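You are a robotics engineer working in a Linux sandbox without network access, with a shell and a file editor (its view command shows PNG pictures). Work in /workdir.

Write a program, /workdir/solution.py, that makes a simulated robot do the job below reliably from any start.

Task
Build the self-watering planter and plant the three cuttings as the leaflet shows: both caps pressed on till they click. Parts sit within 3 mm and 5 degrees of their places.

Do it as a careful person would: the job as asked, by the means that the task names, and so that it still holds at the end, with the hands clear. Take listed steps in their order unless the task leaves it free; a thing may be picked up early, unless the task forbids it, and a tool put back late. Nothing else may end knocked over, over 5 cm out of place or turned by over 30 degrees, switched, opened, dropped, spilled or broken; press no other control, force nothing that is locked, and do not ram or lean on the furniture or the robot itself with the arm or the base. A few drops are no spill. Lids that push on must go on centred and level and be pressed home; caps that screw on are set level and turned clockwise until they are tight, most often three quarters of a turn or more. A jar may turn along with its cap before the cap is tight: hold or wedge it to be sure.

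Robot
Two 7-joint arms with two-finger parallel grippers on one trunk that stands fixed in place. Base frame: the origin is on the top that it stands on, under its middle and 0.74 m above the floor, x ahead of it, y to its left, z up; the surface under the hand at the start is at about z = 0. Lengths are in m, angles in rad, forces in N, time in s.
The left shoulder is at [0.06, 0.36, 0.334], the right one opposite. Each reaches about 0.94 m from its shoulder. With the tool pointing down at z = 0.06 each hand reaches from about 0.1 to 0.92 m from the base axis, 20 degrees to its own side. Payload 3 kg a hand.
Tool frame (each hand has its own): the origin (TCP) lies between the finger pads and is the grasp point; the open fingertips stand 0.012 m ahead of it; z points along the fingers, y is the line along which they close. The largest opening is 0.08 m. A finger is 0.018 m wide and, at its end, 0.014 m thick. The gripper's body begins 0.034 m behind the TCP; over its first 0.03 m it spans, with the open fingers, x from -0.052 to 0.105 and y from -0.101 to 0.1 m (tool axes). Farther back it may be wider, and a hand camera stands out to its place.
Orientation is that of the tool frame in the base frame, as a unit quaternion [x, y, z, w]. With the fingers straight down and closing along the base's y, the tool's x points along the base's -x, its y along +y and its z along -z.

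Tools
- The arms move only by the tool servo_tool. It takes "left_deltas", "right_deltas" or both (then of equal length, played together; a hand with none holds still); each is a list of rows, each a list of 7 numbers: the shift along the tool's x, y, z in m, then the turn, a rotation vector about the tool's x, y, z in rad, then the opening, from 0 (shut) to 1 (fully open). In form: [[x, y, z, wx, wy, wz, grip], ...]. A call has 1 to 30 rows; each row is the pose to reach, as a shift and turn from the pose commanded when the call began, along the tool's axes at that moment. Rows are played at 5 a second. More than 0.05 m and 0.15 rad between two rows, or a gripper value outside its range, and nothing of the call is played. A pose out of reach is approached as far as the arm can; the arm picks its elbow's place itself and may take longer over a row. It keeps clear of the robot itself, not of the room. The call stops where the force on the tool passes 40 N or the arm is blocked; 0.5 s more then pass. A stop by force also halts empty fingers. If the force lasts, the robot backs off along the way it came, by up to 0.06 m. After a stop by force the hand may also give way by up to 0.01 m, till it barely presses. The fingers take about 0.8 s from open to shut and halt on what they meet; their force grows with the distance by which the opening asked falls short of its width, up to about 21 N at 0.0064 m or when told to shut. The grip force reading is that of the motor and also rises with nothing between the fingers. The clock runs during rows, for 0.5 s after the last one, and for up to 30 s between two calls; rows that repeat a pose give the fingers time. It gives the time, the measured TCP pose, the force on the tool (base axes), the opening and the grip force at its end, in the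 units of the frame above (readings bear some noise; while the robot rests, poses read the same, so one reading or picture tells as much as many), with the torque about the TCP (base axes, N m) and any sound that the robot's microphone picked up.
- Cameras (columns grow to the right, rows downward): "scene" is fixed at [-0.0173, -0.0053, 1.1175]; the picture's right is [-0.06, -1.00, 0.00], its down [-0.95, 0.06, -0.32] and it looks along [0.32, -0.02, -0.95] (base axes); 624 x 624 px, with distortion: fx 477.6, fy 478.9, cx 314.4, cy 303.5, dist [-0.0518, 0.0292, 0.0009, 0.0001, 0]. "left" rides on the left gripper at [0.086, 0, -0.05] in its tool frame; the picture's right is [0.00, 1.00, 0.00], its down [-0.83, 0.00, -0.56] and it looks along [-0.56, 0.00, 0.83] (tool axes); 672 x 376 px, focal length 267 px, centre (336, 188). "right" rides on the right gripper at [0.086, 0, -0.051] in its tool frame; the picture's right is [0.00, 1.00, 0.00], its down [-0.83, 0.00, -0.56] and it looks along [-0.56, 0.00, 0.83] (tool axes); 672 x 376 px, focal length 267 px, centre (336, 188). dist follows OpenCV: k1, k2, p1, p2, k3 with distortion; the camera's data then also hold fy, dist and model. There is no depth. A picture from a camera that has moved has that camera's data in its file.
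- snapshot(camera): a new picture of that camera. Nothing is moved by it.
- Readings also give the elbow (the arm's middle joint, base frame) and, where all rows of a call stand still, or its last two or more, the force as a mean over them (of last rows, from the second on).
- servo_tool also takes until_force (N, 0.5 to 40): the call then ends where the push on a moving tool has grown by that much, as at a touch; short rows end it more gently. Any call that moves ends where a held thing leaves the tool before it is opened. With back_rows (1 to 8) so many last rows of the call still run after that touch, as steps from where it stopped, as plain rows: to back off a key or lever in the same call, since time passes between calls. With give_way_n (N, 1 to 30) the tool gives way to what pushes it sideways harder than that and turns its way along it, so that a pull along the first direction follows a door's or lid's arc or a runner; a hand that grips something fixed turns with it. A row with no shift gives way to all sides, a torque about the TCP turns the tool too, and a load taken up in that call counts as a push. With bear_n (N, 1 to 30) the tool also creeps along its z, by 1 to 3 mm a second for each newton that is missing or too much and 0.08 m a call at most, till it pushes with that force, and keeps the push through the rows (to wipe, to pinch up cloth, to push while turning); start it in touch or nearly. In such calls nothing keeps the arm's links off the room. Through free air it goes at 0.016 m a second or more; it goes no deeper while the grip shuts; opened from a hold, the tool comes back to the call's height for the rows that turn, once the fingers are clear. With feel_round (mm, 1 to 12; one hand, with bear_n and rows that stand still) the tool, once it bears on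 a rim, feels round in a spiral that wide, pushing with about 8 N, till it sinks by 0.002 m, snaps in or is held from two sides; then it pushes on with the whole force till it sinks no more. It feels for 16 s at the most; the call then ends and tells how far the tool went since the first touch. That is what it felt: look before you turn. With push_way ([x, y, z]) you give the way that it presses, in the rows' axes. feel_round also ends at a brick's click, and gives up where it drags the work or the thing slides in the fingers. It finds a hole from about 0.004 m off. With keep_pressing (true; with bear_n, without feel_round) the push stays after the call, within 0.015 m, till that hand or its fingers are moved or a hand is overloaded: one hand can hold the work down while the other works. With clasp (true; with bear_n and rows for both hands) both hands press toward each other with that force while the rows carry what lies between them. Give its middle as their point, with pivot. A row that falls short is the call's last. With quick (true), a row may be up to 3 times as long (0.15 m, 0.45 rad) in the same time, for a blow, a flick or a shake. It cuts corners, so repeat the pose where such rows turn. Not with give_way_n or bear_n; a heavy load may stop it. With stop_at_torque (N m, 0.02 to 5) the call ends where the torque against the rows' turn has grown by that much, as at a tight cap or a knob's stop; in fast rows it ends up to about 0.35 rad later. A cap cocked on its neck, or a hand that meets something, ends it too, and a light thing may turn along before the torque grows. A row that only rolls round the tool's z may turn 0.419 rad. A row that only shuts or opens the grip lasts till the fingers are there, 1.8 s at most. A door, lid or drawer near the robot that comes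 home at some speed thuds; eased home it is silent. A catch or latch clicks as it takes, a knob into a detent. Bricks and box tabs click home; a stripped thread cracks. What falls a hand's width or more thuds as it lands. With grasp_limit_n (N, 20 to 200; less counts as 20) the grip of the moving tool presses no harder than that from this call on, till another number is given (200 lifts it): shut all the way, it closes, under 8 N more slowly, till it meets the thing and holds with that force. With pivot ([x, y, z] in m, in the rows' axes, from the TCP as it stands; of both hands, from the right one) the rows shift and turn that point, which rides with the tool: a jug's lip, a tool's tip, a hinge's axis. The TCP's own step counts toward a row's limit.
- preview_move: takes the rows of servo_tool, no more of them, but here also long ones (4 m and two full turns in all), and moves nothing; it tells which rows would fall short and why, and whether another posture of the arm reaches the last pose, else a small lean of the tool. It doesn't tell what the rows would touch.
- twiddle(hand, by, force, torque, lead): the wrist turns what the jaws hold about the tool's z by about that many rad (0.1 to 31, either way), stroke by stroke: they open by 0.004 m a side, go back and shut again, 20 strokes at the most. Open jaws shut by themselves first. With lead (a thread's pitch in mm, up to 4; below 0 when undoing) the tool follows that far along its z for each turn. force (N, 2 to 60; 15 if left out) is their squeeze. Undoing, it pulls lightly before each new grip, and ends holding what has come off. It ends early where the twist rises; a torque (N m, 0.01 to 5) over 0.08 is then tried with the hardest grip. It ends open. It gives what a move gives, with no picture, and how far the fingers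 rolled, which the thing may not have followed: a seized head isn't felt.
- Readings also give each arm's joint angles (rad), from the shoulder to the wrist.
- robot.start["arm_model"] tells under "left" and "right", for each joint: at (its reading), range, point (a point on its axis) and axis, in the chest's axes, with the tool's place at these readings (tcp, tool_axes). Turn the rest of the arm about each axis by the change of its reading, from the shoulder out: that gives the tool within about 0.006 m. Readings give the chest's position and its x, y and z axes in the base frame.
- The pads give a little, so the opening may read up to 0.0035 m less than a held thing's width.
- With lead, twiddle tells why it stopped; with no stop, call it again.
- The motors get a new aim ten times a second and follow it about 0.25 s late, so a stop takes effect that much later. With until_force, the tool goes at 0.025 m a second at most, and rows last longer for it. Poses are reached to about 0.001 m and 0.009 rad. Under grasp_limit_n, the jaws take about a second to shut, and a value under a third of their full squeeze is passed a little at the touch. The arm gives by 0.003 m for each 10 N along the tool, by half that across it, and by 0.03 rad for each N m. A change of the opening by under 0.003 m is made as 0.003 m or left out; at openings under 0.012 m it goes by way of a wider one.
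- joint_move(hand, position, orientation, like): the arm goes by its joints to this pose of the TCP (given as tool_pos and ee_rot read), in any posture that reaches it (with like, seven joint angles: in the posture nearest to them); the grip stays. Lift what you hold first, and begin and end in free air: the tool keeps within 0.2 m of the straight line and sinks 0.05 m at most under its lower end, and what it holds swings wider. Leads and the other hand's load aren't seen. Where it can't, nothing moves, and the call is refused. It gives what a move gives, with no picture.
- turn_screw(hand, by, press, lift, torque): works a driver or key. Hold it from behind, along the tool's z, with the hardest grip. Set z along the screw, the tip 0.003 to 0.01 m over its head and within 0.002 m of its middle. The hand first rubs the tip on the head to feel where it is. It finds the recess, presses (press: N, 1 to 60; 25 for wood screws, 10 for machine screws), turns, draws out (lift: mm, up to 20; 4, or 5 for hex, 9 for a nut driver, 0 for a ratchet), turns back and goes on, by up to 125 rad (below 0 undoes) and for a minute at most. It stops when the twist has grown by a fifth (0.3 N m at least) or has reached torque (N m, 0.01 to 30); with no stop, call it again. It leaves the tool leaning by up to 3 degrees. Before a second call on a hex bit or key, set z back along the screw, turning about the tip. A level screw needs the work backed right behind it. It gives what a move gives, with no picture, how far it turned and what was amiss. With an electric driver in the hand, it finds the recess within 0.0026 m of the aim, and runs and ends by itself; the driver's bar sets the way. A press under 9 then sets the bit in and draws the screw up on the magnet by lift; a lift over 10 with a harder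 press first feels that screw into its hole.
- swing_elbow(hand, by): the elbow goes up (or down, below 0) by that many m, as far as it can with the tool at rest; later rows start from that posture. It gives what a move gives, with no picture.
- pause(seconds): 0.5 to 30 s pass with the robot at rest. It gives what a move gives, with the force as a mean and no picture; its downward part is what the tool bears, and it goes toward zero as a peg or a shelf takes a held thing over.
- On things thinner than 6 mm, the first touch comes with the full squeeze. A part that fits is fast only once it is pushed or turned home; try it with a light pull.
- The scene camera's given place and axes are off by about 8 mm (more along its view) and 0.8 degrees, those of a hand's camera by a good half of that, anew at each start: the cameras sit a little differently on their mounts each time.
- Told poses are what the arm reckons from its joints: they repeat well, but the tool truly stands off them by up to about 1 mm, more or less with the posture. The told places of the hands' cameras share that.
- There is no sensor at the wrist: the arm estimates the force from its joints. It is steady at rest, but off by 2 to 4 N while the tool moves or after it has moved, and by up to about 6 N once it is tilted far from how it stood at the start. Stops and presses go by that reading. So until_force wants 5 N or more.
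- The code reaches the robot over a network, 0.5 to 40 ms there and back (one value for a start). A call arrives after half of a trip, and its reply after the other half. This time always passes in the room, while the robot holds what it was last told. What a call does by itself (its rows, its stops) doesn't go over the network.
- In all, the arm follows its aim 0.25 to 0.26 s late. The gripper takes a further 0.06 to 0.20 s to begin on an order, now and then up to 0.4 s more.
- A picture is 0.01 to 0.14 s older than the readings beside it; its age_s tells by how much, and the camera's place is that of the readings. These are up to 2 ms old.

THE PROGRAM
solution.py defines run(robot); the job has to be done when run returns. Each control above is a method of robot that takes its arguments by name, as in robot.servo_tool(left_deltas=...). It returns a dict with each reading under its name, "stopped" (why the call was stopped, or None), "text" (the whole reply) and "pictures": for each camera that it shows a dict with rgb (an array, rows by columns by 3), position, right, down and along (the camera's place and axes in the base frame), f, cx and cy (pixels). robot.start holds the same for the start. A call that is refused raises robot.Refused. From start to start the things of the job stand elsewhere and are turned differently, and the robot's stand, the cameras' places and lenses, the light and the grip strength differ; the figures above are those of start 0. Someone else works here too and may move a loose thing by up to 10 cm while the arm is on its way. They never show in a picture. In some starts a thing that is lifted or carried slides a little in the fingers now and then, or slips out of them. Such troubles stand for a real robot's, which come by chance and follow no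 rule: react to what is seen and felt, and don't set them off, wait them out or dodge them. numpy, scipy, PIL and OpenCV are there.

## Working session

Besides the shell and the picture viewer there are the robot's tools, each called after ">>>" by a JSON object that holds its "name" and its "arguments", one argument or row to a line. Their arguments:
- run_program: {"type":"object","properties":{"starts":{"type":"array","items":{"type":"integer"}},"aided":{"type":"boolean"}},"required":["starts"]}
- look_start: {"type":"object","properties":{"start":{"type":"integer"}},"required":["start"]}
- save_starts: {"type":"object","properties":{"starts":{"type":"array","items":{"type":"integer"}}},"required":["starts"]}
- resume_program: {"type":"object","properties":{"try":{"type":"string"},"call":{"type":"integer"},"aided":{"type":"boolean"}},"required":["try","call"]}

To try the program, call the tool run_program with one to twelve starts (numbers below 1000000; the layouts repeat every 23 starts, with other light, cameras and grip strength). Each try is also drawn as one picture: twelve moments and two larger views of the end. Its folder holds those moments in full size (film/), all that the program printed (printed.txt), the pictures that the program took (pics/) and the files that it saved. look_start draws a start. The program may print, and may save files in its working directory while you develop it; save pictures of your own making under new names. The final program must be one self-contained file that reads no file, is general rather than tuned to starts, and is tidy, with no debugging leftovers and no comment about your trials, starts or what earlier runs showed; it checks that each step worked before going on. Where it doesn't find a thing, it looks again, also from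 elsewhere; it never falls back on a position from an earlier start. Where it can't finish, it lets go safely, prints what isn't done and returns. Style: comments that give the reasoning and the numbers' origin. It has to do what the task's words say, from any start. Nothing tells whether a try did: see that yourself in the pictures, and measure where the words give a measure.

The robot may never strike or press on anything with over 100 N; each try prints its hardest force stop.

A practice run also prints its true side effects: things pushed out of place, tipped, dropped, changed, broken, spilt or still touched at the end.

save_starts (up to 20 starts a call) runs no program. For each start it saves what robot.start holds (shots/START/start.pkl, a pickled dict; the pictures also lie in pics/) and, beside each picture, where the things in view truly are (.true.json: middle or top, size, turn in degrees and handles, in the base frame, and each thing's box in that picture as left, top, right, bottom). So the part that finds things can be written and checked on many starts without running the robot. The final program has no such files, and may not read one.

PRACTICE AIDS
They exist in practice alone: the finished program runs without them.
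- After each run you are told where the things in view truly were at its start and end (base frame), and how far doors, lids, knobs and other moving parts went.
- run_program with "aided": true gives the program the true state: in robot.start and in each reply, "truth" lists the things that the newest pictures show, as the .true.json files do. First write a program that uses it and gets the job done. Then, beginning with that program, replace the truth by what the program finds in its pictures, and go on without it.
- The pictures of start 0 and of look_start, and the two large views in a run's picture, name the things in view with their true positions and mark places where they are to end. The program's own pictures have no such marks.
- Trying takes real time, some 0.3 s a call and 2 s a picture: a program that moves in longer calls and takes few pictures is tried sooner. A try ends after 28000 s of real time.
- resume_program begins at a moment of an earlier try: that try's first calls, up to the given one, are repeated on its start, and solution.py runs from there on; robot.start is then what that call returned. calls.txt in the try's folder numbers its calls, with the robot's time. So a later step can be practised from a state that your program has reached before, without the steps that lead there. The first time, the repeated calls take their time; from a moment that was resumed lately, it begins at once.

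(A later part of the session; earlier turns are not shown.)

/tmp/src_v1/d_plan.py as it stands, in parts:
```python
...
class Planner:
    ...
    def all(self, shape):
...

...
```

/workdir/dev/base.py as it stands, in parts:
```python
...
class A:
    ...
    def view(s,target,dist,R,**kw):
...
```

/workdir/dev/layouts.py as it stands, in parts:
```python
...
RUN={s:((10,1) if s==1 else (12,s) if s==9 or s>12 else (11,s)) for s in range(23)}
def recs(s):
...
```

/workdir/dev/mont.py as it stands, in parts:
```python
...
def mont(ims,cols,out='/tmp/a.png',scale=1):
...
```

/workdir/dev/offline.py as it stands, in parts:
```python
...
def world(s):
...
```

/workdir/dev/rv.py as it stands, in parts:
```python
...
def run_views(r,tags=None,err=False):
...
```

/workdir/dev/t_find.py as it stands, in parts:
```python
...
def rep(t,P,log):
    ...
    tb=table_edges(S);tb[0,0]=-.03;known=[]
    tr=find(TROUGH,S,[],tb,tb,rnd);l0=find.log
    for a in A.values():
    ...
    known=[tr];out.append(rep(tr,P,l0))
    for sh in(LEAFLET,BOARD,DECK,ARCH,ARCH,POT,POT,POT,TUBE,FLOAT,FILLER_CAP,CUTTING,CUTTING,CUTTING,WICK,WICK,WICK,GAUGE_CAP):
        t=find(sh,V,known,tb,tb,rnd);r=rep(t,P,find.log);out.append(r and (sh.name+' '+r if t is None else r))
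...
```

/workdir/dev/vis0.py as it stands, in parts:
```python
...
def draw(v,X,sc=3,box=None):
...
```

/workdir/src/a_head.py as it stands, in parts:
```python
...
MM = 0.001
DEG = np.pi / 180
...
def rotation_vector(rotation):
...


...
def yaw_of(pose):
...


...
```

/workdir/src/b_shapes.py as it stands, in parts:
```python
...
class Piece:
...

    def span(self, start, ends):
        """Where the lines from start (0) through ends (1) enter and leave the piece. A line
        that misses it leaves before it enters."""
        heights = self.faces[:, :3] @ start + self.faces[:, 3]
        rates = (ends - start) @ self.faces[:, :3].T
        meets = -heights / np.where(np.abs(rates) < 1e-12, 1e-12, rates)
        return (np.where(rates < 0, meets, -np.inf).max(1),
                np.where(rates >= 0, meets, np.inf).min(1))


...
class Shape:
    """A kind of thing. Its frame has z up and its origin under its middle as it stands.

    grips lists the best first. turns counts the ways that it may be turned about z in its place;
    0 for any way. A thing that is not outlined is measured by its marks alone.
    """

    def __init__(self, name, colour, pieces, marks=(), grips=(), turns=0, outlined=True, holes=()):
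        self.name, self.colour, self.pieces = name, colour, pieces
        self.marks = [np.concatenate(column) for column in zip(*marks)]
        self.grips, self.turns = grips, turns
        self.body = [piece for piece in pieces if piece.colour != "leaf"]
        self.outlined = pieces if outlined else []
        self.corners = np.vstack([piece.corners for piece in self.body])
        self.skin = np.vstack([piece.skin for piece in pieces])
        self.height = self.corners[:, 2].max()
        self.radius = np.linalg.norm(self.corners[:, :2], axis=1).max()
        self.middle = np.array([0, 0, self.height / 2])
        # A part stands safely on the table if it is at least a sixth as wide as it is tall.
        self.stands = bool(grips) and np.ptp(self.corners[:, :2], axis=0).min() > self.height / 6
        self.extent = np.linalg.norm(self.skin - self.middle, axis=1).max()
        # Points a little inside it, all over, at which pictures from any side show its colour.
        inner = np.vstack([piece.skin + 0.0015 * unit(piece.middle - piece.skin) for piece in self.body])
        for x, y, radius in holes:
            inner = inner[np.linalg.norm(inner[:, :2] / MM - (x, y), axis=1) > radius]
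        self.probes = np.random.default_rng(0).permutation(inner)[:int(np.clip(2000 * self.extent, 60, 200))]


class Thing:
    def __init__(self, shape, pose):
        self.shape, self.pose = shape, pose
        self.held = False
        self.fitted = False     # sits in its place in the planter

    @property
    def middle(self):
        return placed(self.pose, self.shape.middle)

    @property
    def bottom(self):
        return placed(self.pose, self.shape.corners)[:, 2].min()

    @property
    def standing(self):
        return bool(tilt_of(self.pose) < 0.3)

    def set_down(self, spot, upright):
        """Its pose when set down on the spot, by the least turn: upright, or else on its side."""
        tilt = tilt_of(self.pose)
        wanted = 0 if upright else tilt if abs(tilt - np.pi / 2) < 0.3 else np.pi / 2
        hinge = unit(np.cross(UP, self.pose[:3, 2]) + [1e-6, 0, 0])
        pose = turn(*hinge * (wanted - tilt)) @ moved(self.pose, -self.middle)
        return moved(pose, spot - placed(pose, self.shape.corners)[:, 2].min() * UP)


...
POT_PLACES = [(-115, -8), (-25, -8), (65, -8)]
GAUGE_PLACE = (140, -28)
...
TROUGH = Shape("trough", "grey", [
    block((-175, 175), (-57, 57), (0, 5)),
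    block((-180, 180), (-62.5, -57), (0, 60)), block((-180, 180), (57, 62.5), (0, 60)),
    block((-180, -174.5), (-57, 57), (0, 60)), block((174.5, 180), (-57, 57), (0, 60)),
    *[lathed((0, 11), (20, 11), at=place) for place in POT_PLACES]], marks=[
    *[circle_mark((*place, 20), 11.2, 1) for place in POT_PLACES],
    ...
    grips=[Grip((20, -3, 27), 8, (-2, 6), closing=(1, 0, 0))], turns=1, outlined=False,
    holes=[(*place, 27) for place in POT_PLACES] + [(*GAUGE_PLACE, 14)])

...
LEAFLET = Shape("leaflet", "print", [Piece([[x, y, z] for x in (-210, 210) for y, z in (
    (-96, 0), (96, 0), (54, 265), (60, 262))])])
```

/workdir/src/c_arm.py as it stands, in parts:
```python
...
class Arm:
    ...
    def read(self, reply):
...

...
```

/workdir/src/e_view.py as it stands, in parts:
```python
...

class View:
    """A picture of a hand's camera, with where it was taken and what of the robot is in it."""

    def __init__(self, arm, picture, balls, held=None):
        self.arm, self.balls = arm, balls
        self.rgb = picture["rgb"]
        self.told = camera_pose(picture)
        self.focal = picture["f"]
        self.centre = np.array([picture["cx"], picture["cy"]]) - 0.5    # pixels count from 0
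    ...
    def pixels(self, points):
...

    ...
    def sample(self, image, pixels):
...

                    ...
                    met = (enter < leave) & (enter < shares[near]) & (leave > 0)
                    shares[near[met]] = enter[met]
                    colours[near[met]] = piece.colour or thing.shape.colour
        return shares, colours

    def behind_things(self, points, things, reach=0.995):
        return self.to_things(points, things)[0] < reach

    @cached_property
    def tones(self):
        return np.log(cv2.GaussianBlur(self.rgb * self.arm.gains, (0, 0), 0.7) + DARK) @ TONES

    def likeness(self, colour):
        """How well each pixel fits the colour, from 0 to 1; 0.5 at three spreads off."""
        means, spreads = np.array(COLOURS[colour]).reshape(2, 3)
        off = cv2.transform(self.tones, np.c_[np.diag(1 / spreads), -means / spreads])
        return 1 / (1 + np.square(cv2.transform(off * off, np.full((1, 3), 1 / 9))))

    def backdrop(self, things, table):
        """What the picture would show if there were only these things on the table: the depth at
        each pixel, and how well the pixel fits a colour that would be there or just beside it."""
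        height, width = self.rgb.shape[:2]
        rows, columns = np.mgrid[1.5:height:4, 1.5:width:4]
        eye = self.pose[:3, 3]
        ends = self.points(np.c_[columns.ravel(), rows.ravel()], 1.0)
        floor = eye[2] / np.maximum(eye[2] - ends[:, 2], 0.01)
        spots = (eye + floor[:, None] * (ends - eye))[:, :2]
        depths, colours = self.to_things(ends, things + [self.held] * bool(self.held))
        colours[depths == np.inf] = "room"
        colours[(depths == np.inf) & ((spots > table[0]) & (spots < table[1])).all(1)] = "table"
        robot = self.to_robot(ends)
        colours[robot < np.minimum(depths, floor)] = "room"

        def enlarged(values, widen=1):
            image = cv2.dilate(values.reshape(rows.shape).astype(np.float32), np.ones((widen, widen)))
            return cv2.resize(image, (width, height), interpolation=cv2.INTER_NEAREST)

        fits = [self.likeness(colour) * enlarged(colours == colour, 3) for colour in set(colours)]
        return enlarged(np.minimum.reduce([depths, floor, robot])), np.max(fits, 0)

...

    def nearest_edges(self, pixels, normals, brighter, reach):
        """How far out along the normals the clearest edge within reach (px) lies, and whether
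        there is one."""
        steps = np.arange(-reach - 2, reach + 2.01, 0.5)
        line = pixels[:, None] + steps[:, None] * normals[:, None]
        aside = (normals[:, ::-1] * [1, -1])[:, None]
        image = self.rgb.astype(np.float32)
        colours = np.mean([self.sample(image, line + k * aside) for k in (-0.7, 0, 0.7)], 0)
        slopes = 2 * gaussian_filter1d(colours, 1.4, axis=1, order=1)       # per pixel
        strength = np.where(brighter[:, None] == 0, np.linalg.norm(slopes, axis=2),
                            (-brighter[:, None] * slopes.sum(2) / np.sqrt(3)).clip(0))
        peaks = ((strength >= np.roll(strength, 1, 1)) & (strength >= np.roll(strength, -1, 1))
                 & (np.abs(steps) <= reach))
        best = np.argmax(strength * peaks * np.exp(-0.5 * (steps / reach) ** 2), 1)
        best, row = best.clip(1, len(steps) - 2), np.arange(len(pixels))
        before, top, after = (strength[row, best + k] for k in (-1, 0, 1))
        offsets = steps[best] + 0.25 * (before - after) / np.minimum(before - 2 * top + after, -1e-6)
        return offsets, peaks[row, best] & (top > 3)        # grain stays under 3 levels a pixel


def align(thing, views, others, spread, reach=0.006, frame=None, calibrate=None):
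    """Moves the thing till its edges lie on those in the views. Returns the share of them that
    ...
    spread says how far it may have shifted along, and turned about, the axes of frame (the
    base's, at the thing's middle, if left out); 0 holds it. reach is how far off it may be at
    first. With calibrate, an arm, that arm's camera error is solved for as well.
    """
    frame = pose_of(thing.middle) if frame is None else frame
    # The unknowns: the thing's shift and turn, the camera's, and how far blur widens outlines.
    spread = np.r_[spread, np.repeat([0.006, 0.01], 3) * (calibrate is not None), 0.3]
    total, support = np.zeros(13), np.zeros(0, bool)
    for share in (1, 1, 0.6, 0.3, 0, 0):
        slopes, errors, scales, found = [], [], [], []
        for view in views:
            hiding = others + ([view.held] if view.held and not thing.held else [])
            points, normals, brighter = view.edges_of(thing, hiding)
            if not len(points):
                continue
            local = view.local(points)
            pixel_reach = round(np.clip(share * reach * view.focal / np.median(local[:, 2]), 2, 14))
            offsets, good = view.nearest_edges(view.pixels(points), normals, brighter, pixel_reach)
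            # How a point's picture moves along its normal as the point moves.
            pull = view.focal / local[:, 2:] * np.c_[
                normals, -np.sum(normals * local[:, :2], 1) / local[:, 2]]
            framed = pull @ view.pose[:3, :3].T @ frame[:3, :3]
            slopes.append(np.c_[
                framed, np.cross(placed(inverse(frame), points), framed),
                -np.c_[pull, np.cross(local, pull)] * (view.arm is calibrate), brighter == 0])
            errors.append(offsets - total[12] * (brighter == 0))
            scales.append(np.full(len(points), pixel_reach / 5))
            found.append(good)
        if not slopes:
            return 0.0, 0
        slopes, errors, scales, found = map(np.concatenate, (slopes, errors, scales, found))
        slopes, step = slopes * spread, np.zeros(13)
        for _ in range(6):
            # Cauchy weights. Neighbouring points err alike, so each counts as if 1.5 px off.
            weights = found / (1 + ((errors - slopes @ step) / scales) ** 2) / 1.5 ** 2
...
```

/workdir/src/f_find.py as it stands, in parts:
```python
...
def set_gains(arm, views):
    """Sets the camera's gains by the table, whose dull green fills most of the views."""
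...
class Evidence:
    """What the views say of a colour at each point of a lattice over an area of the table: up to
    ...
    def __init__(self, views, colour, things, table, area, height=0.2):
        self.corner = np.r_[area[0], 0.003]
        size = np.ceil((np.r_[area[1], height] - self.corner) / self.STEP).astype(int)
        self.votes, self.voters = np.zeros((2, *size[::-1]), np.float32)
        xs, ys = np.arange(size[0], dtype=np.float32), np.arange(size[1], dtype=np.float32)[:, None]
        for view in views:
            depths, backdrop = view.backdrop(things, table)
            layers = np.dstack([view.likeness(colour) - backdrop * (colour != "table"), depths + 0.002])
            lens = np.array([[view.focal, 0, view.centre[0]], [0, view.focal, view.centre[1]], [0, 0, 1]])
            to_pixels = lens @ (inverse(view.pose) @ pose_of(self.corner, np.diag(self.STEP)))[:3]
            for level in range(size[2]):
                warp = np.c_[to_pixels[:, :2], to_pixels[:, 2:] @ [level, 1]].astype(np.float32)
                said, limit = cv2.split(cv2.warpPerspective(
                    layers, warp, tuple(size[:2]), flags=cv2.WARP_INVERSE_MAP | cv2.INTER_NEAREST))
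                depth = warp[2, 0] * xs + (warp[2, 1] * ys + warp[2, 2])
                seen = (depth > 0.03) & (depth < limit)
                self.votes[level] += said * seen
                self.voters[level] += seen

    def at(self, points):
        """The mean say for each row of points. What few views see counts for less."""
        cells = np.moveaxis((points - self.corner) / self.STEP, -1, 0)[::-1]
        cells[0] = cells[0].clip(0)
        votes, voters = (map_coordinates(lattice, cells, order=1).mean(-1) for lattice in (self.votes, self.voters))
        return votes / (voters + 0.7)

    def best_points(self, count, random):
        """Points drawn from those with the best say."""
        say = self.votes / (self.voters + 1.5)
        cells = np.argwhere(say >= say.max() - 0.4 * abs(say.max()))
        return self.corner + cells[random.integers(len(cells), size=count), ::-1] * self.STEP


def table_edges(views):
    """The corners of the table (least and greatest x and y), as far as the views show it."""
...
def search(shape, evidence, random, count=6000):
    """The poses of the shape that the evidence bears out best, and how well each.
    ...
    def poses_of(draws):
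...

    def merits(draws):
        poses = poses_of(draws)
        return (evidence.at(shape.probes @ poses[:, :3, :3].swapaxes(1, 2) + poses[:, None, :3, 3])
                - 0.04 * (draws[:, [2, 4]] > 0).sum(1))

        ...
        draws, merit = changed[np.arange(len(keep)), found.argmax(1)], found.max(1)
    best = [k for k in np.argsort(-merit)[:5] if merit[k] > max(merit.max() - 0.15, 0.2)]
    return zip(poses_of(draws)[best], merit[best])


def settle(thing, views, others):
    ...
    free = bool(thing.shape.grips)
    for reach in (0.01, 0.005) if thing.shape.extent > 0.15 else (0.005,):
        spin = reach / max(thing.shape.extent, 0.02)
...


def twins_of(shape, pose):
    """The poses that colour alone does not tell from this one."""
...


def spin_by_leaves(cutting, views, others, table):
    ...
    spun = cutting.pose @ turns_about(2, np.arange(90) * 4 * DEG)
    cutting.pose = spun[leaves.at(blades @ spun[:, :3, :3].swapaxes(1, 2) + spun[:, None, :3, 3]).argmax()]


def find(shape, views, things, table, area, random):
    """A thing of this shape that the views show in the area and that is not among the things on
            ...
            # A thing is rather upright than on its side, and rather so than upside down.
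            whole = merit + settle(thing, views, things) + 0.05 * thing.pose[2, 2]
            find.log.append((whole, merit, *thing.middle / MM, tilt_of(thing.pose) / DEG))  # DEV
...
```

View /tmp/a.png

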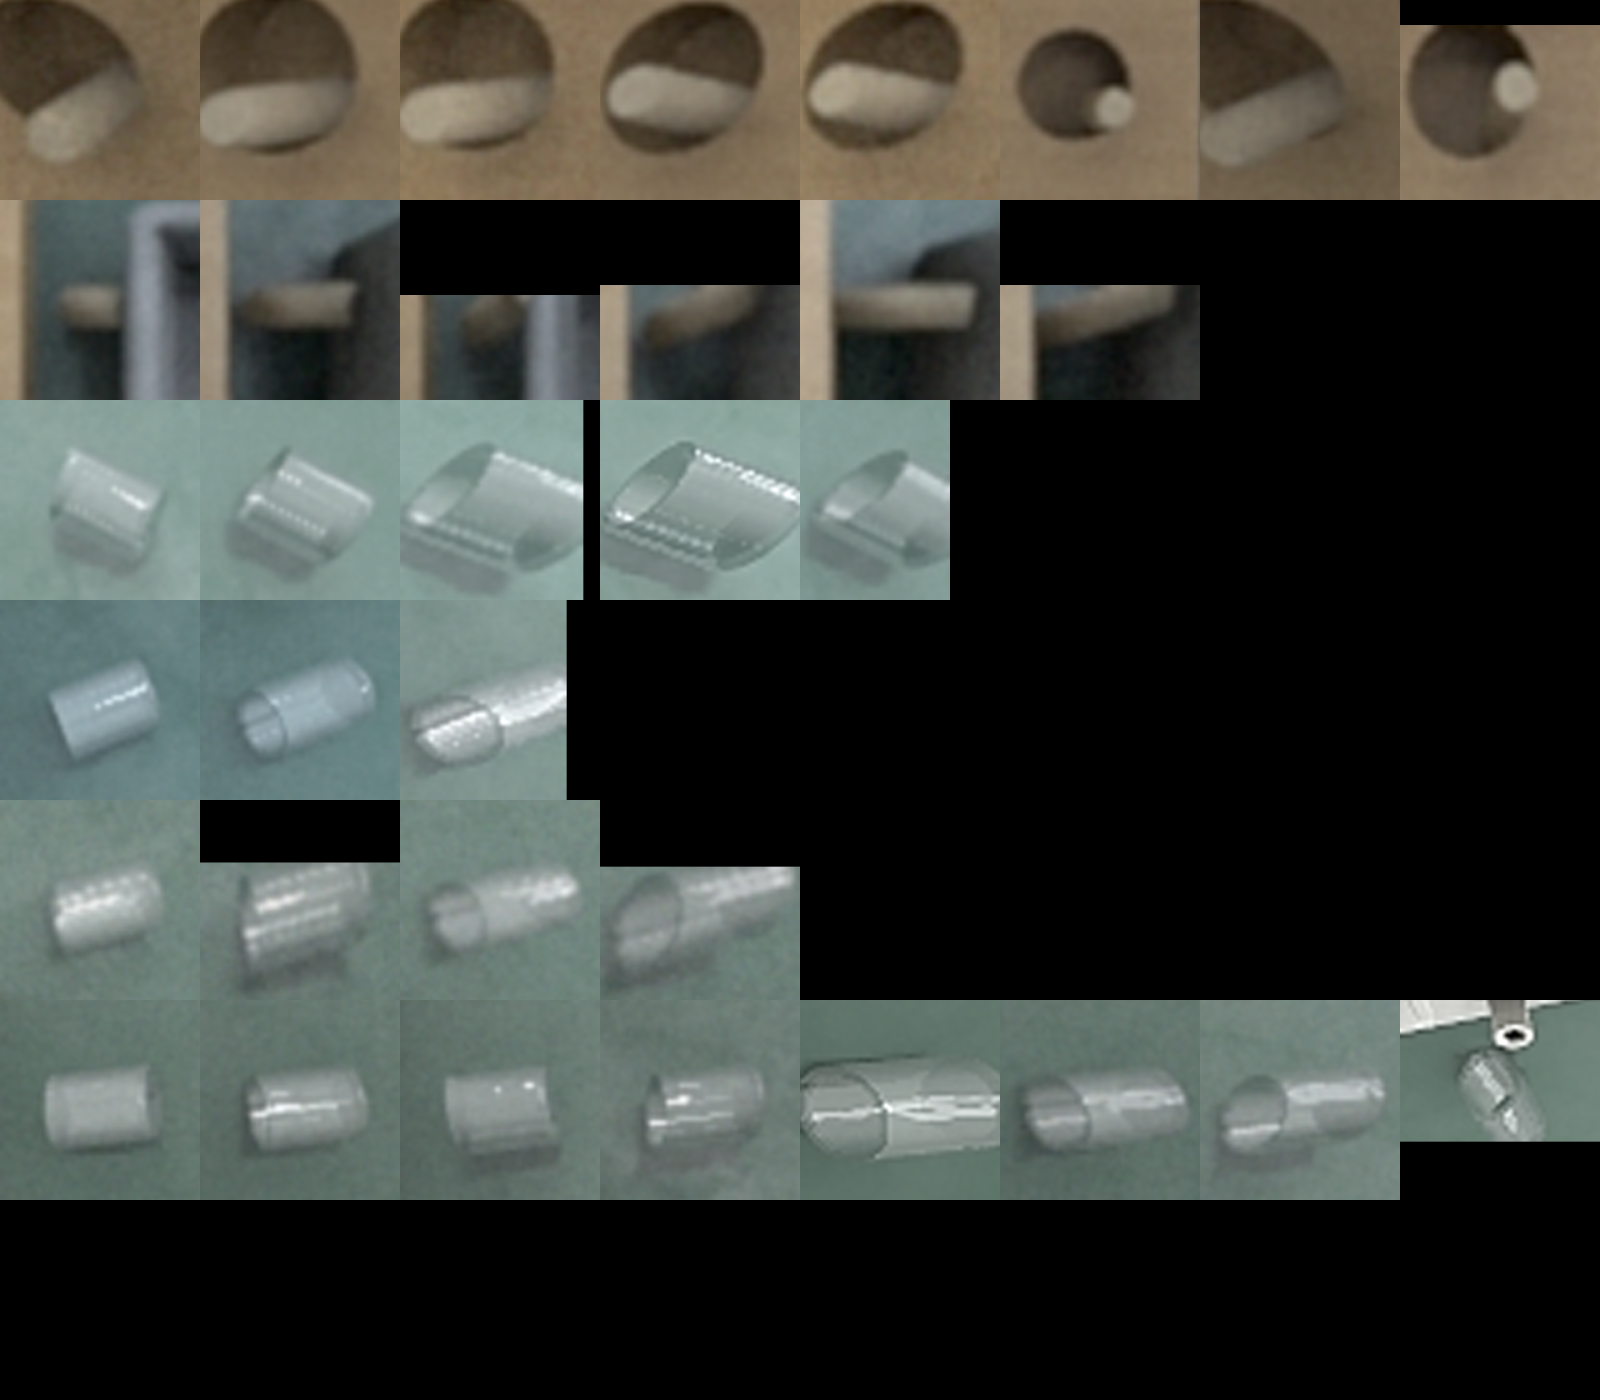

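```bash
cd /workdir; export OMP_NUM_THREADS=1 OPENBLAS_NUM_THREADS=1
python3 - <<'EOF'
p='src/b_shapes.py';s=open(p).read()
a=s.index("        # Points a little inside it, all over");b=s.index("\n\nclass Thing")
s=s[:a]+'''        # Probes lie a little inside it, where pictures from any side show its colour. The halo
        # lies a little outside, where they should not.
        skin = np.vstack([piece.skin for piece in self.body])
        outward = np.vstack([piece.faces[piece.heights(piece.skin).argmax(1), :3] for piece in self.body])
        some = np.random.default_rng(0).permutation(np.flatnonzero(solid(skin / MM) if solid else skin[:, 2] > -1))
        count = int(np.clip(2000 * self.extent, 60, 200))
        self.probes = (skin - 0.0015 * outward)[some[:count]]
        halo = (skin + 0.006 * outward)[some[:4 * count]]
        self.halo = halo[np.min([piece.heights(halo).max(1) for piece in self.body], 0) > 0.005][:count]
'''+s[b:]
s=s.replace("outlined=True, holes=()):","outlined=True, solid=None):")
s=s.replace('''    def span(self, start, ends):''','''    def heights(self, points):
        """How far the points lie over each face."""
        return points @ self.faces[:, :3].T + self.faces[:, 3]

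    def span(self, start, ends):''').replace("        heights = self.faces[:, :3] @ start + self.faces[:, 3]\n","").replace("meets = -heights /","meets = -self.heights(start) /")
s=s.replace("holes=[(*place, 27) for place in POT_PLACES] + [(*GAUGE_PLACE, 14)])","solid=lambda points: cdist(points[:, :2], [*POT_PLACES, GAUGE_PLACE]).min(1) > 27)")
s=s.replace("(60, 262))])])","(60, 262))])], solid=lambda points: (points[:, 2] > 1) & (points[:, 2] < 15))")
s=s.replace('''0 for any way. A thing that is not outlined is measured by its marks alone.''','''0 for any way. A thing that is not outlined is measured by its marks alone. solid picks the
    points (mm) of its surface by which it is looked for.''')
open(p,'w').write(s)
p='src/e_view.py';s=open(p).read()
s=s.replace('''        each pixel, and how well the pixel fits a colour that would be there or just beside it."""''','''        each pixel, how well the pixel fits a colour that would be there or just beside it, and
        whether two colours meet there."""''')
s=s.replace('''        fits = [self.likeness(colour) * enlarged(colours == colour, 3) for colour in set(colours)]
        return enlarged(np.minimum.reduce([depths, floor, robot])), np.max(fits, 0)''','''        areas = {colour: enlarged(colours == colour, 3) for colour in set(colours)}
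        fits = np.max([self.likeness(colour) * area for colour, area in areas.items()], 0)
        return enlarged(np.minimum.reduce([depths, floor, robot])), fits, sum(areas.values()) > 1''')
open(p,'w').write(s)
p='src/f_find.py';s=open(p).read()
s=s.replace('''            depths, backdrop = view.backdrop(things, table)
            layers = np.dstack([view.likeness(colour) - backdrop * (colour != "table"), depths + 0.002])
''','''            depths, backdrop, borders = view.backdrop(things, table)
            say = view.likeness(colour) - backdrop * (colour != "table")
            say[borders & (say > 0)] *= 0.5     # where two colours blur, they may pass for a third
            layers = np.dstack([say, depths + 0.002])
''')
a=s.index("    def at(self, points):");b=s.index("    def best_points")
s=s[:a]+'''    def at(self, poses, points):
        """The votes and the voters at a thing's points, in a row for each of its poses."""
        points = points @ poses[:, :3, :3].swapaxes(1, 2) + poses[:, None, :3, 3]
        cells = np.moveaxis((points - self.corner) / self.STEP, -1, 0)[::-1]
        cells[0] = cells[0].clip(0)
        return (map_coordinates(lattice, cells, order=1) for lattice in (self.votes, self.voters))

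    def merits(self, poses, probes, halo=()):
        """For each pose the mean say at the probes, less what speaks for the colour in the halo.
        What few views see counts for less."""
        votes, voters = self.at(poses, probes)
        merits = votes.mean(1) / (voters.mean(1) + 0.7)
        if len(halo):
            votes, voters = self.at(poses, halo)
            merits -= (votes.clip(0) / (voters + 0.7)).mean(1)
        return merits

'''+s[b:]
s=s.replace('''        poses = poses_of(draws)
        return (evidence.at(shape.probes @ poses[:, :3, :3].swapaxes(1, 2) + poses[:, None, :3, 3])
                - 0.04 * (draws[:, [2, 4]] > 0).sum(1))''','''        return evidence.merits(poses_of(draws), shape.probes, shape.halo) - 0.04 * (draws[:, [2, 4]] > 0).sum(1)''')
s=s.replace("leaves.at(blades @ spun[:, :3, :3].swapaxes(1, 2) + spun[:, None, :3, 3]).argmax()","leaves.merits(spun, blades).argmax()")
s=s.replace("max(merit.max() - 0.15, 0.2)","max(merit.max() - 0.15, 0.12)").replace("whole = merit + settle","whole = 2 * merit + settle")
open(p,'w').write(s)
EOF
(GHOST=1 ./py dev/t_find.py 0 1 12 > /tmp/s1.txt 2>&1 &  GHOST=1 ./py dev/t_find.py 21 22 9 > /tmp/s2.txt 2>&1; wait); cat /tmp/s1.txt /tmp/s2.txt
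cat > /tmp/c9.py <<'EOF'
from offline import *
V,A,_=run_views(RUN[9]);P=world(9);print([(t['name'],t['centre'],t['yaw']) for t in recs(9) if 'trough' in t['name']])
mont([draw(v,P.all(TROUGH),1) for v in V if v.tag=='calib'],3)
EOF
./py /tmp/c9.py
```

```text
Traceback (most recent call last):
  File "/workdir/dev/t_find.py", line 19, in <module>
    for reach in(.008,.003): r=align(tr,[v for v in V if v.arm is a and v.tag=='calib'],[],[.003,.003,0,0,0,.02],reach,calibrate=a)
                               ~~~~~^^^^^^^^^^^^^^^^^^^^^^^^^^^^^^^^^^^^^^^^^^^^^^^^^^^^^^^^^^^^^^^^^^^^^^^^^^^^^^^^^^^^^^^^^^^^^^^
  File "/workdir/src/e_view.py", line 198, in align
    frame = pose_of(thing.middle) if frame is None else frame
                    ^^^^^^^^^^^^
AttributeError: 'NoneType' object has no attribute 'middle'
Traceback (most recent call last):
  File "/workdir/dev/t_find.py", line 19, in <module>
    for reach in(.008,.003): r=align(tr,[v for v in V if v.arm is a and v.tag=='calib'],[],[.003,.003,0,0,0,.02],reach,calibrate=a)
                               ~~~~~^^^^^^^^^^^^^^^^^^^^^^^^^^^^^^^^^^^^^^^^^^^^^^^^^^^^^^^^^^^^^^^^^^^^^^^^^^^^^^^^^^^^^^^^^^^^^^^
  File "/workdir/src/e_view.py", line 198, in align
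    frame = pose_of(thing.middle) if frame is None else frame
                    ^^^^^^^^^^^^
AttributeError: 'NoneType' object has no attribute 'middle'
[('planter trough', [0.245, -0.1, 0.03], -90.0)]
(1504, 2016, 3)
```

View /tmp/a.png

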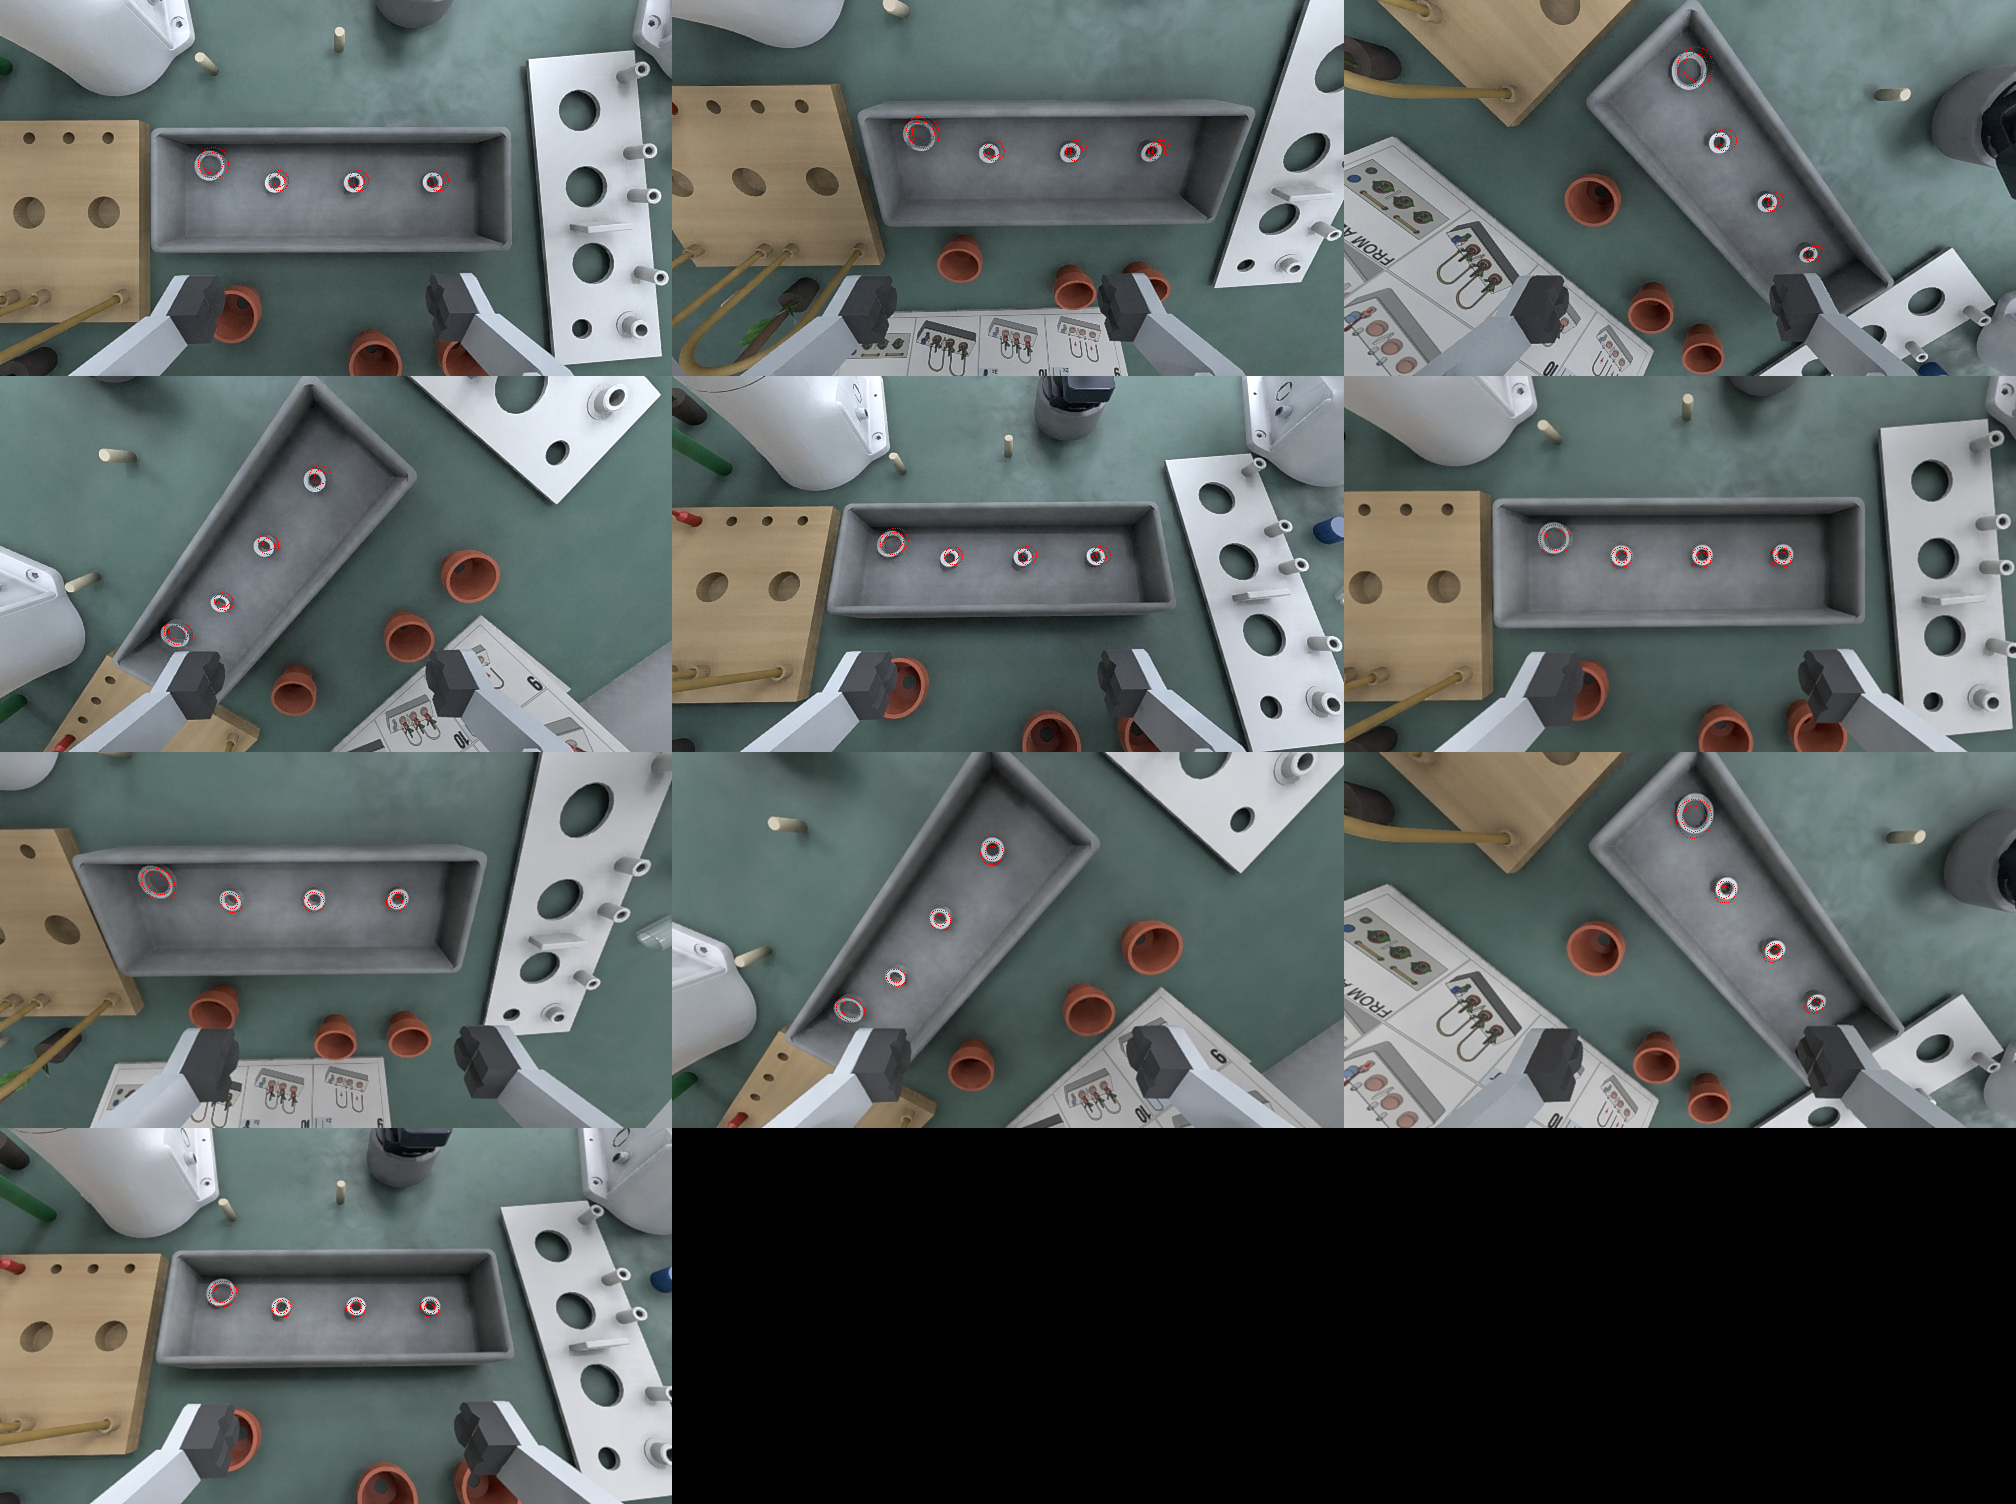

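```bash
cd /workdir; export OMP_NUM_THREADS=1 OPENBLAS_NUM_THREADS=1
python3 - <<'EOF'
p='src/b_shapes.py';s=open(p).read()
s=s.replace('''        halo = (skin + 0.006 * outward)[some[:4 * count]]
        self.halo = halo[np.min([piece.heights(halo).max(1) for piece in self.body], 0) > 0.005][:count]
''','''        halo, hull = (skin + 0.006 * outward)[some[:8 * count]], ConvexHull(self.corners).equations
        self.halo = halo[(halo @ hull[:, :3].T + hull[:, 3]).max(1) > 0.004][:count]
''')
open(p,'w').write(s)
p='src/e_view.py';s=open(p).read()
s=s.replace('''    def nearest_edges(self''','''    @cached_property
    def slopes(self):
        """How each colour changes per pixel, to the right and downward."""
        image = cv2.GaussianBlur(self.rgb.astype(np.float32), (0, 0), 0.8)
        return [cv2.Sobel(image, -1, dx, 1 - dx, scale=1 / 8) for dx in (1, 0)]

    def best_shift(self, pixels, normals, brighter, reach):
        """The shift within reach (px) that lays most of these edges on edges of the picture."""
        shifts = np.mgrid[-reach:reach + 1, -reach:reach + 1].reshape(2, -1).T
        some = slice(None, None, len(pixels) // 150 + 1)
        slopes = sum(self.sample(image, pixels[some, None] + shifts) * normals[some, k, None, None]
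                     for k, image in enumerate(self.slopes))
        shown = np.tanh(edge_strength(slopes, brighter[some]) / 12).mean(0)
        return shifts[np.argmax(shown * (1 - 0.15 * np.sum(shifts ** 2, 1) / reach ** 2))]

    def nearest_edges(self''')
s=s.replace('''        strength = np.where(brighter[:, None] == 0, np.linalg.norm(slopes, axis=2),
                            (-brighter[:, None] * slopes.sum(2) / np.sqrt(3)).clip(0))
''','''        strength = edge_strength(slopes, brighter)
''')
s=s.replace('''class View:''','''def edge_strength(slopes, brighter):
    """How clear edges are, from rows of the colours' slopes across them (see circle_mark)."""
    return np.where(brighter[:, None] == 0, np.linalg.norm(slopes, axis=2),
                    (-brighter[:, None] * slopes.sum(2) / np.sqrt(3)).clip(0))


class View:''')
s=s.replace('''    for share in (1, 1, 0.6, 0.3, 0, 0):''','''    for first, share in zip([True] + [False] * 5, (1, 0.7, 0.5, 0.3, 0, 0)):''')
s=s.replace('''            offsets, good = view.nearest_edges(view.pixels(points), normals, brighter, pixel_reach)
''','''            pixels, shift = view.pixels(points), np.zeros(2)
            if first:
                shift = view.best_shift(pixels, normals, brighter, pixel_reach)
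                pixel_reach = max(pixel_reach // 2, 2)
            offsets, good = view.nearest_edges(pixels + shift, normals, brighter, pixel_reach)
''').replace("errors.append(offsets - total","errors.append(offsets + normals @ shift - total")
s=s.replace("scales.append(np.full(len(points), pixel_reach / 5))","scales.append(np.full(len(points), pixel_reach / 5 + np.linalg.norm(shift) / 3))")
open(p,'w').write(s)
p='src/f_find.py';s=open(p).read()
s=s.replace('''def find(shape''','''def calibrate(trough, views):
    """Measures the trough, and how far each camera stands off its told place, in views of the
    trough from several sides. Which way round it stands shows only now."""
    arms, trials = list({view.arm: None for view in views}), []
    for pose in twins_of(TROUGH, trough.pose):
        trough.pose, supports = pose, []
        for arm in arms:
            arm.camera_error = np.eye(4)
        for shift, reach, both in ((0.006, 0.016, False), (0.003, 0.008, False), (0.002, 0.003, True)):
            supports = [align(trough, [view for view in views if both or view.arm is arm], [],
                              [shift, shift, 0, 0, 0, 0.02], reach, calibrate=arm)[0] for arm in arms]
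        trials.append((min(supports), trough.pose, [arm.camera_error for arm in arms]))
    support, trough.pose, errors = max(trials, key=lambda trial: trial[0])
    for arm, error in zip(arms, errors):
        arm.camera_error = error
    return support


def find(shape''')
open(p,'w').write(s)
p='dev/t_find.py';s=open(p).read()
a=s.index("    tr=find(TROUGH");b=s.index("    for sh in(LEAF")
s=s[:a]+'''    p,m=next(search(TROUGH,Evidence(S,'grey',[],tb,tb,.07),rnd));tr=Thing(TROUGH,p);r=calibrate(tr,[v for v in V if v.tag=='calib'])
    known=[tr];out.append(rep(tr,P,[(r+.4,m,0,0,0,0)]))
'''+s[b:]
open(p,'w').write(s)
EOF
cat > dev/t_cal.py <<'EOF'
from offline import *
for s in map(int,sys.argv[1:]):
    V,A,_=run_views(RUN[s]);P=world(s);t0=time.time();rnd=np.random.default_rng(0)
    S=[v for v in V if v.tag=='survey']
    for a in A.values(): set_gains(a,[v for v in S if v.arm is a])
    tb=table_edges(S);p,m=next(search(TROUGH,Evidence(S,'grey',[],tb,tb,.07),rnd));tr=Thing(TROUGH,p);u=P.all(TROUGH)[0];d0=(tr.middle-u.middle)[:2]/MM
    r=calibrate(tr,[v for v in V if v.tag=='calib'])
    print(s,f'{m:.2f} {r:.2f}',d0.round(),((tr.middle-u.middle)[:2]/MM).round(1),round(yaw_of(tr.pose)/DEG,2),*[np.r_[a.camera_error[:3,3]/MM,rotation_vector(a.camera_error[:3,:3])/MM].round() for a in A.values()],f'{time.time()-t0:.0f}s',flush=True)
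EOF
(./py dev/t_cal.py 0 1 2 3 4 5 6 7 8 9 10 > /tmp/s1.txt 2>&1 &  ./py dev/t_cal.py 11 12 13 14 15 16 17 18 19 20 21 22 > /tmp/s2.txt 2>&1; wait); cat /tmp/s1.txt /tmp/s2.txt
```

```text
0 0.22 0.97 [-6.  4.] [ 0.9 -0.3] -90.03 [  2.   0.  -1.   0. -10.   1.] [ 1. -0. -3. -1. -8.  5.] 3s
1 0.24 0.96 [-1.  5.] [-0.4  1.1] -90.24 [  2.   1.   1.   2. -10.  -1.] [ 3.  3. -2. -1. -3.  4.] 3s
2 0.22 0.00 [ 579. -204.] [ 578.9 -203.9] 167.01 [0. 0. 0. 0. 0. 0.] [0. 0. 0. 0. 0. 0.] 2s
3 0.22 0.93 [-13.   1.] [-0.2  0.1] -89.99 [-3.  2.  5. -9.  3.  6.] [-2.  1. -1. -8. -2. -4.] 3s
4 0.26 0.94 [ 2. -2.] [-1.5 -0.6] -90.23 [  4.  -7.   1. -13.  -7.   6.] [ 2.  1. -7. -2.  5. -1.] 3s
5 0.26 0.90 [-3. -0.] [-0.8  0.5] -89.97 [ 1. -6. -2. -5. -0.  1.] [ 2.  2.  1.  6. -3.  8.] 3s
6 0.25 0.96 [-3.  1.] [0.8 0.6] -90.08 [  3.  -0. -12.  -6.   1.   7.] [ -2.  -5. -10.   3.  -5. -14.] 3s
7 0.23 0.95 [-6.  2.] [-0.1  1.3] -89.78 [-5.  2.  3.  1.  6. -3.] [-3.  2. -6.  7.  5. -8.] 3s
8 0.25 0.96 [2. 2.] [-0.5 -0.2] -89.92 [-0. -5.  1. -2.  3. -7.] [ 1. -0.  8.  2. -1.  1.] 3s
9 0.22 0.95 [-4. -4.] [-0.1 -0.7] -89.72 [ 4.  0. -4.  9.  3. -0.] [-6.  1.  4. -6. 13.  4.] 3s
10 0.22 0.59 [-133.  128.] [-118.8  147.6] 160.13 [-0.  1. 12. -2. -4. -8.] [-2. -1. -8.  7.  3.  3.] 3s
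11 0.25 0.91 [-5. -2.] [-0.1  0.9] -89.99 [ 5.  0. -2.  7. -1. -2.] [ 2. -2.  2.  3. -0.  2.] 3s
12 0.26 0.96 [-1. -1.] [ 0.3 -0.8] -89.87 [-2.  1.  2. -9.  4. -2.] [ 1. -1.  5. -4.  7.  1.] 3s
13 0.28 0.95 [3. 1.] [ 0.  -0.2] -89.89 [-0. -0. -5.  3. -3.  0.] [  4.  -3. -10.  -7. -12.  -8.] 3s
14 0.21 0.97 [-5. -1.] [ 0.3 -0.2] -89.9 [ 1. -0.  1. -1.  4.  2.] [  0.   1.   1.   4. -11.  -2.] 3s
15 0.23 0.92 [-4.  4.] [1.7 0.5] -89.88 [ 1.  9.  7. 13. -8. -6.] [-1. -2.  2.  3. -6. -1.] 3s
16 0.26 0.95 [-4.  2.] [0.6 1.3] -90.28 [ 5. -1. -2.  5. -8.  1.] [ -1.  -0.  -5. -11.   1.  -3.] 3s
17 0.22 0.93 [-5. -3.] [0.2 0.2] -90.19 [ 2. -0.  7.  7. -6.  6.] [ 4.  0.  9. -0. -4. -1.] 3s
18 0.21 0.95 [-1.  4.] [0.1 1.1] -90.14 [-2.  1.  6. -4.  2.  5.] [-1. -1.  7. -1. -5.  3.] 3s
19 0.24 0.95 [-1.  7.] [-1.   0.8] -90.01 [-7.  2. -4.  2.  1. -2.] [ 1.  1. -3.  5. -5.  8.] 3s
20 0.23 0.95 [-3.  6.] [-0.3 -0.3] -89.91 [ -4.   0.  -5.   1. -10.   0.] [ 1.  0. -0.  9. -2. -0.] 3s
21 0.23 0.96 [-6. -3.] [0.7 0.2] -90.13 [ 4. -1. -7. -3. -4.  1.] [-3.  1.  7. -4.  2. -1.] 3s
22 0.22 0.96 [-7. -6.] [0.4 0.3] -90.09 [ 4. -1.  1. -6.  4.  1.] [-1.  0.  7.  2.  5. -2.] 3s
```

```bash
cd /workdir; export OMP_NUM_THREADS=1 OPENBLAS_NUM_THREADS=1
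python3 - <<'EOF'
p='src/b_shapes.py';s=open(p).read()
s=s.replace('''        halo, hull = (skin + 0.006 * outward)[some[:8 * count]], ConvexHull(self.corners).equations
        self.halo = halo[(halo @ hull[:, :3].T + hull[:, 3]).max(1) > 0.004][:count]
''','''        if self.large:      # from above, all pictures show its colour over it and under it too
            some = some[np.abs(outward[some, 2]) < 0.9]
        halo, hull = (skin + 0.006 * outward)[some[:8 * count]], ConvexHull(self.corners).equations
        self.halo = halo[(halo @ hull[:, :3].T + hull[:, 3]).max(1) > 0.004][:count]
''')
s=s.replace('''        # Probes lie''','''        self.large = self.extent > 0.15
        # Probes lie''')
open(p,'w').write(s)
p='src/f_find.py';s=open(p).read()
s=s.replace("thing.shape.extent > 0.15","thing.shape.large")
open(p,'w').write(s)
EOF
./py dev/t_cal.py 2 10 9 0
(GHOST=1 ./py dev/t_find.py 0 1 12 > /tmp/s1.txt 2>&1 &  GHOST=1 ./py dev/t_find.py 21 22 9 > /tmp/s2.txt 2>&1; wait); cat /tmp/s1.txt /tmp/s2.txt
```

```text
2 0.54 0.96 [ 4. -0.] [0.1 0.1] -89.84 [ 2. -3. -5. -1. -5. -9.] [-1.  3.  1.  2. -4. -6.] 4s
10 0.48 0.96 [-16.   1.] [0.2 1. ] -90.12 [-1.  1. 13. -3. -2. -2.] [-1. -1. -9.  7. -0.  2.] 3s
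9 0.42 0.95 [-1. -4.] [-0.1 -0.7] -89.72 [ 4.  0. -4.  9.  3. -0.] [-6.  1.  4. -6. 13.  4.] 3s
0 0.49 0.97 [-7.  5.] [ 0.9 -0.3] -90.03 [  2.   0.  -1.   0. -10.   1.] [ 1. -0. -3. -1. -8.  5.] 3s
0 102s leaflet[650.  -8. 132.] d[218.4 180.3   0. ] ax0 y-36.7 1.17/0.42@868,172,132/0
   ghosts - - 0.91/0.15@566,-169,53/0 0.60/0.17@11,168,22/58
1 89s leaflet[660. 148. 132.] d[ 150.5 -154.4    0. ] ax0 y37.8 1.16/0.40@810,-6,132/0 1.16/0.44@873,314,132/0
   gauge cap[113. 641.  15.] d[ 5.8 -2.7  9.2] ax115 y0.0 1.09/0.27@118,638,24/41 1.09/0.25@118,631,21/13 1.04/0.27@116,634,19/0
   ghosts - - - 0.95/0.21@399,660,19/0
12 74s leaflet[665. -30. 132.] d[198.8 128.2   0. ] ax0 y-39.4 1.15/0.42@863,98,132/0 1.12/0.40@834,-171,132/0
   wick[ 256. -195.   17.] d[ 1.  -3.5  1.4] ax23 y-0.0 1.42/0.38@257,-198,18/26 1.42/0.38@257,-197,18/153 1.40/0.37@256,-198,18/23
   ghosts - - - 0.98/0.14@9,33,19/0
21 102s leaflet[ 638. -119.  132.] d[227.4  11.2   0. ] ax0 y-38.6 1.14/0.41@865,-107,132/0
   gauge cap[280. 391.  15.] d[ 3.4 -1.1  4. ] ax90 y-0.0 1.15/0.30@283,389,19/0 1.09/0.30@283,388,19/178 1.06/0.26@284,389,21/10
   ghosts - - - 0.67/0.13@536,15,164/0
22 85s leaflet[665. 170. 132.] d[209.6 233.7   0. ] ax0 y-39.4 1.17/0.39@874,403,132/0 1.13/0.38@810,24,132/0 0.97/0.26@283,667,132/0
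   gauge cap[318. 724.  15.] d[-4.   0.3  9.2] ax125 y-0.0 1.42/0.41@314,724,24/35 1.39/0.40@313,724,24/31 1.38/0.43@316,721,19/0
   ghosts - - - 0.84/0.18@12,681,22/58
9 75s leaflet[ 599. -188.  132.] d[191.5 -97.8   0. ] ax0 y38.5 1.20/0.43@790,-285,132/0 1.17/0.42@168,356,132/0 1.12/0.40@799,-16,132/0
   cutting[   4. -564.   60.] d[ -5.2 -14.2   0. ] ax0 y-124.3 0.82/0.15@-1,-578,60/0 0.76/0.22@27,-541,39/64 0.67/0.24@25,-549,39/126
   gauge cap[282. 336.  15.] d[-3.  -3.   2.9] ax13 y0.0 1.36/0.38@278,332,17/80 1.34/0.38@280,332,17/100 1.29/0.36@280,328,22/17
   ghosts - - - -
```

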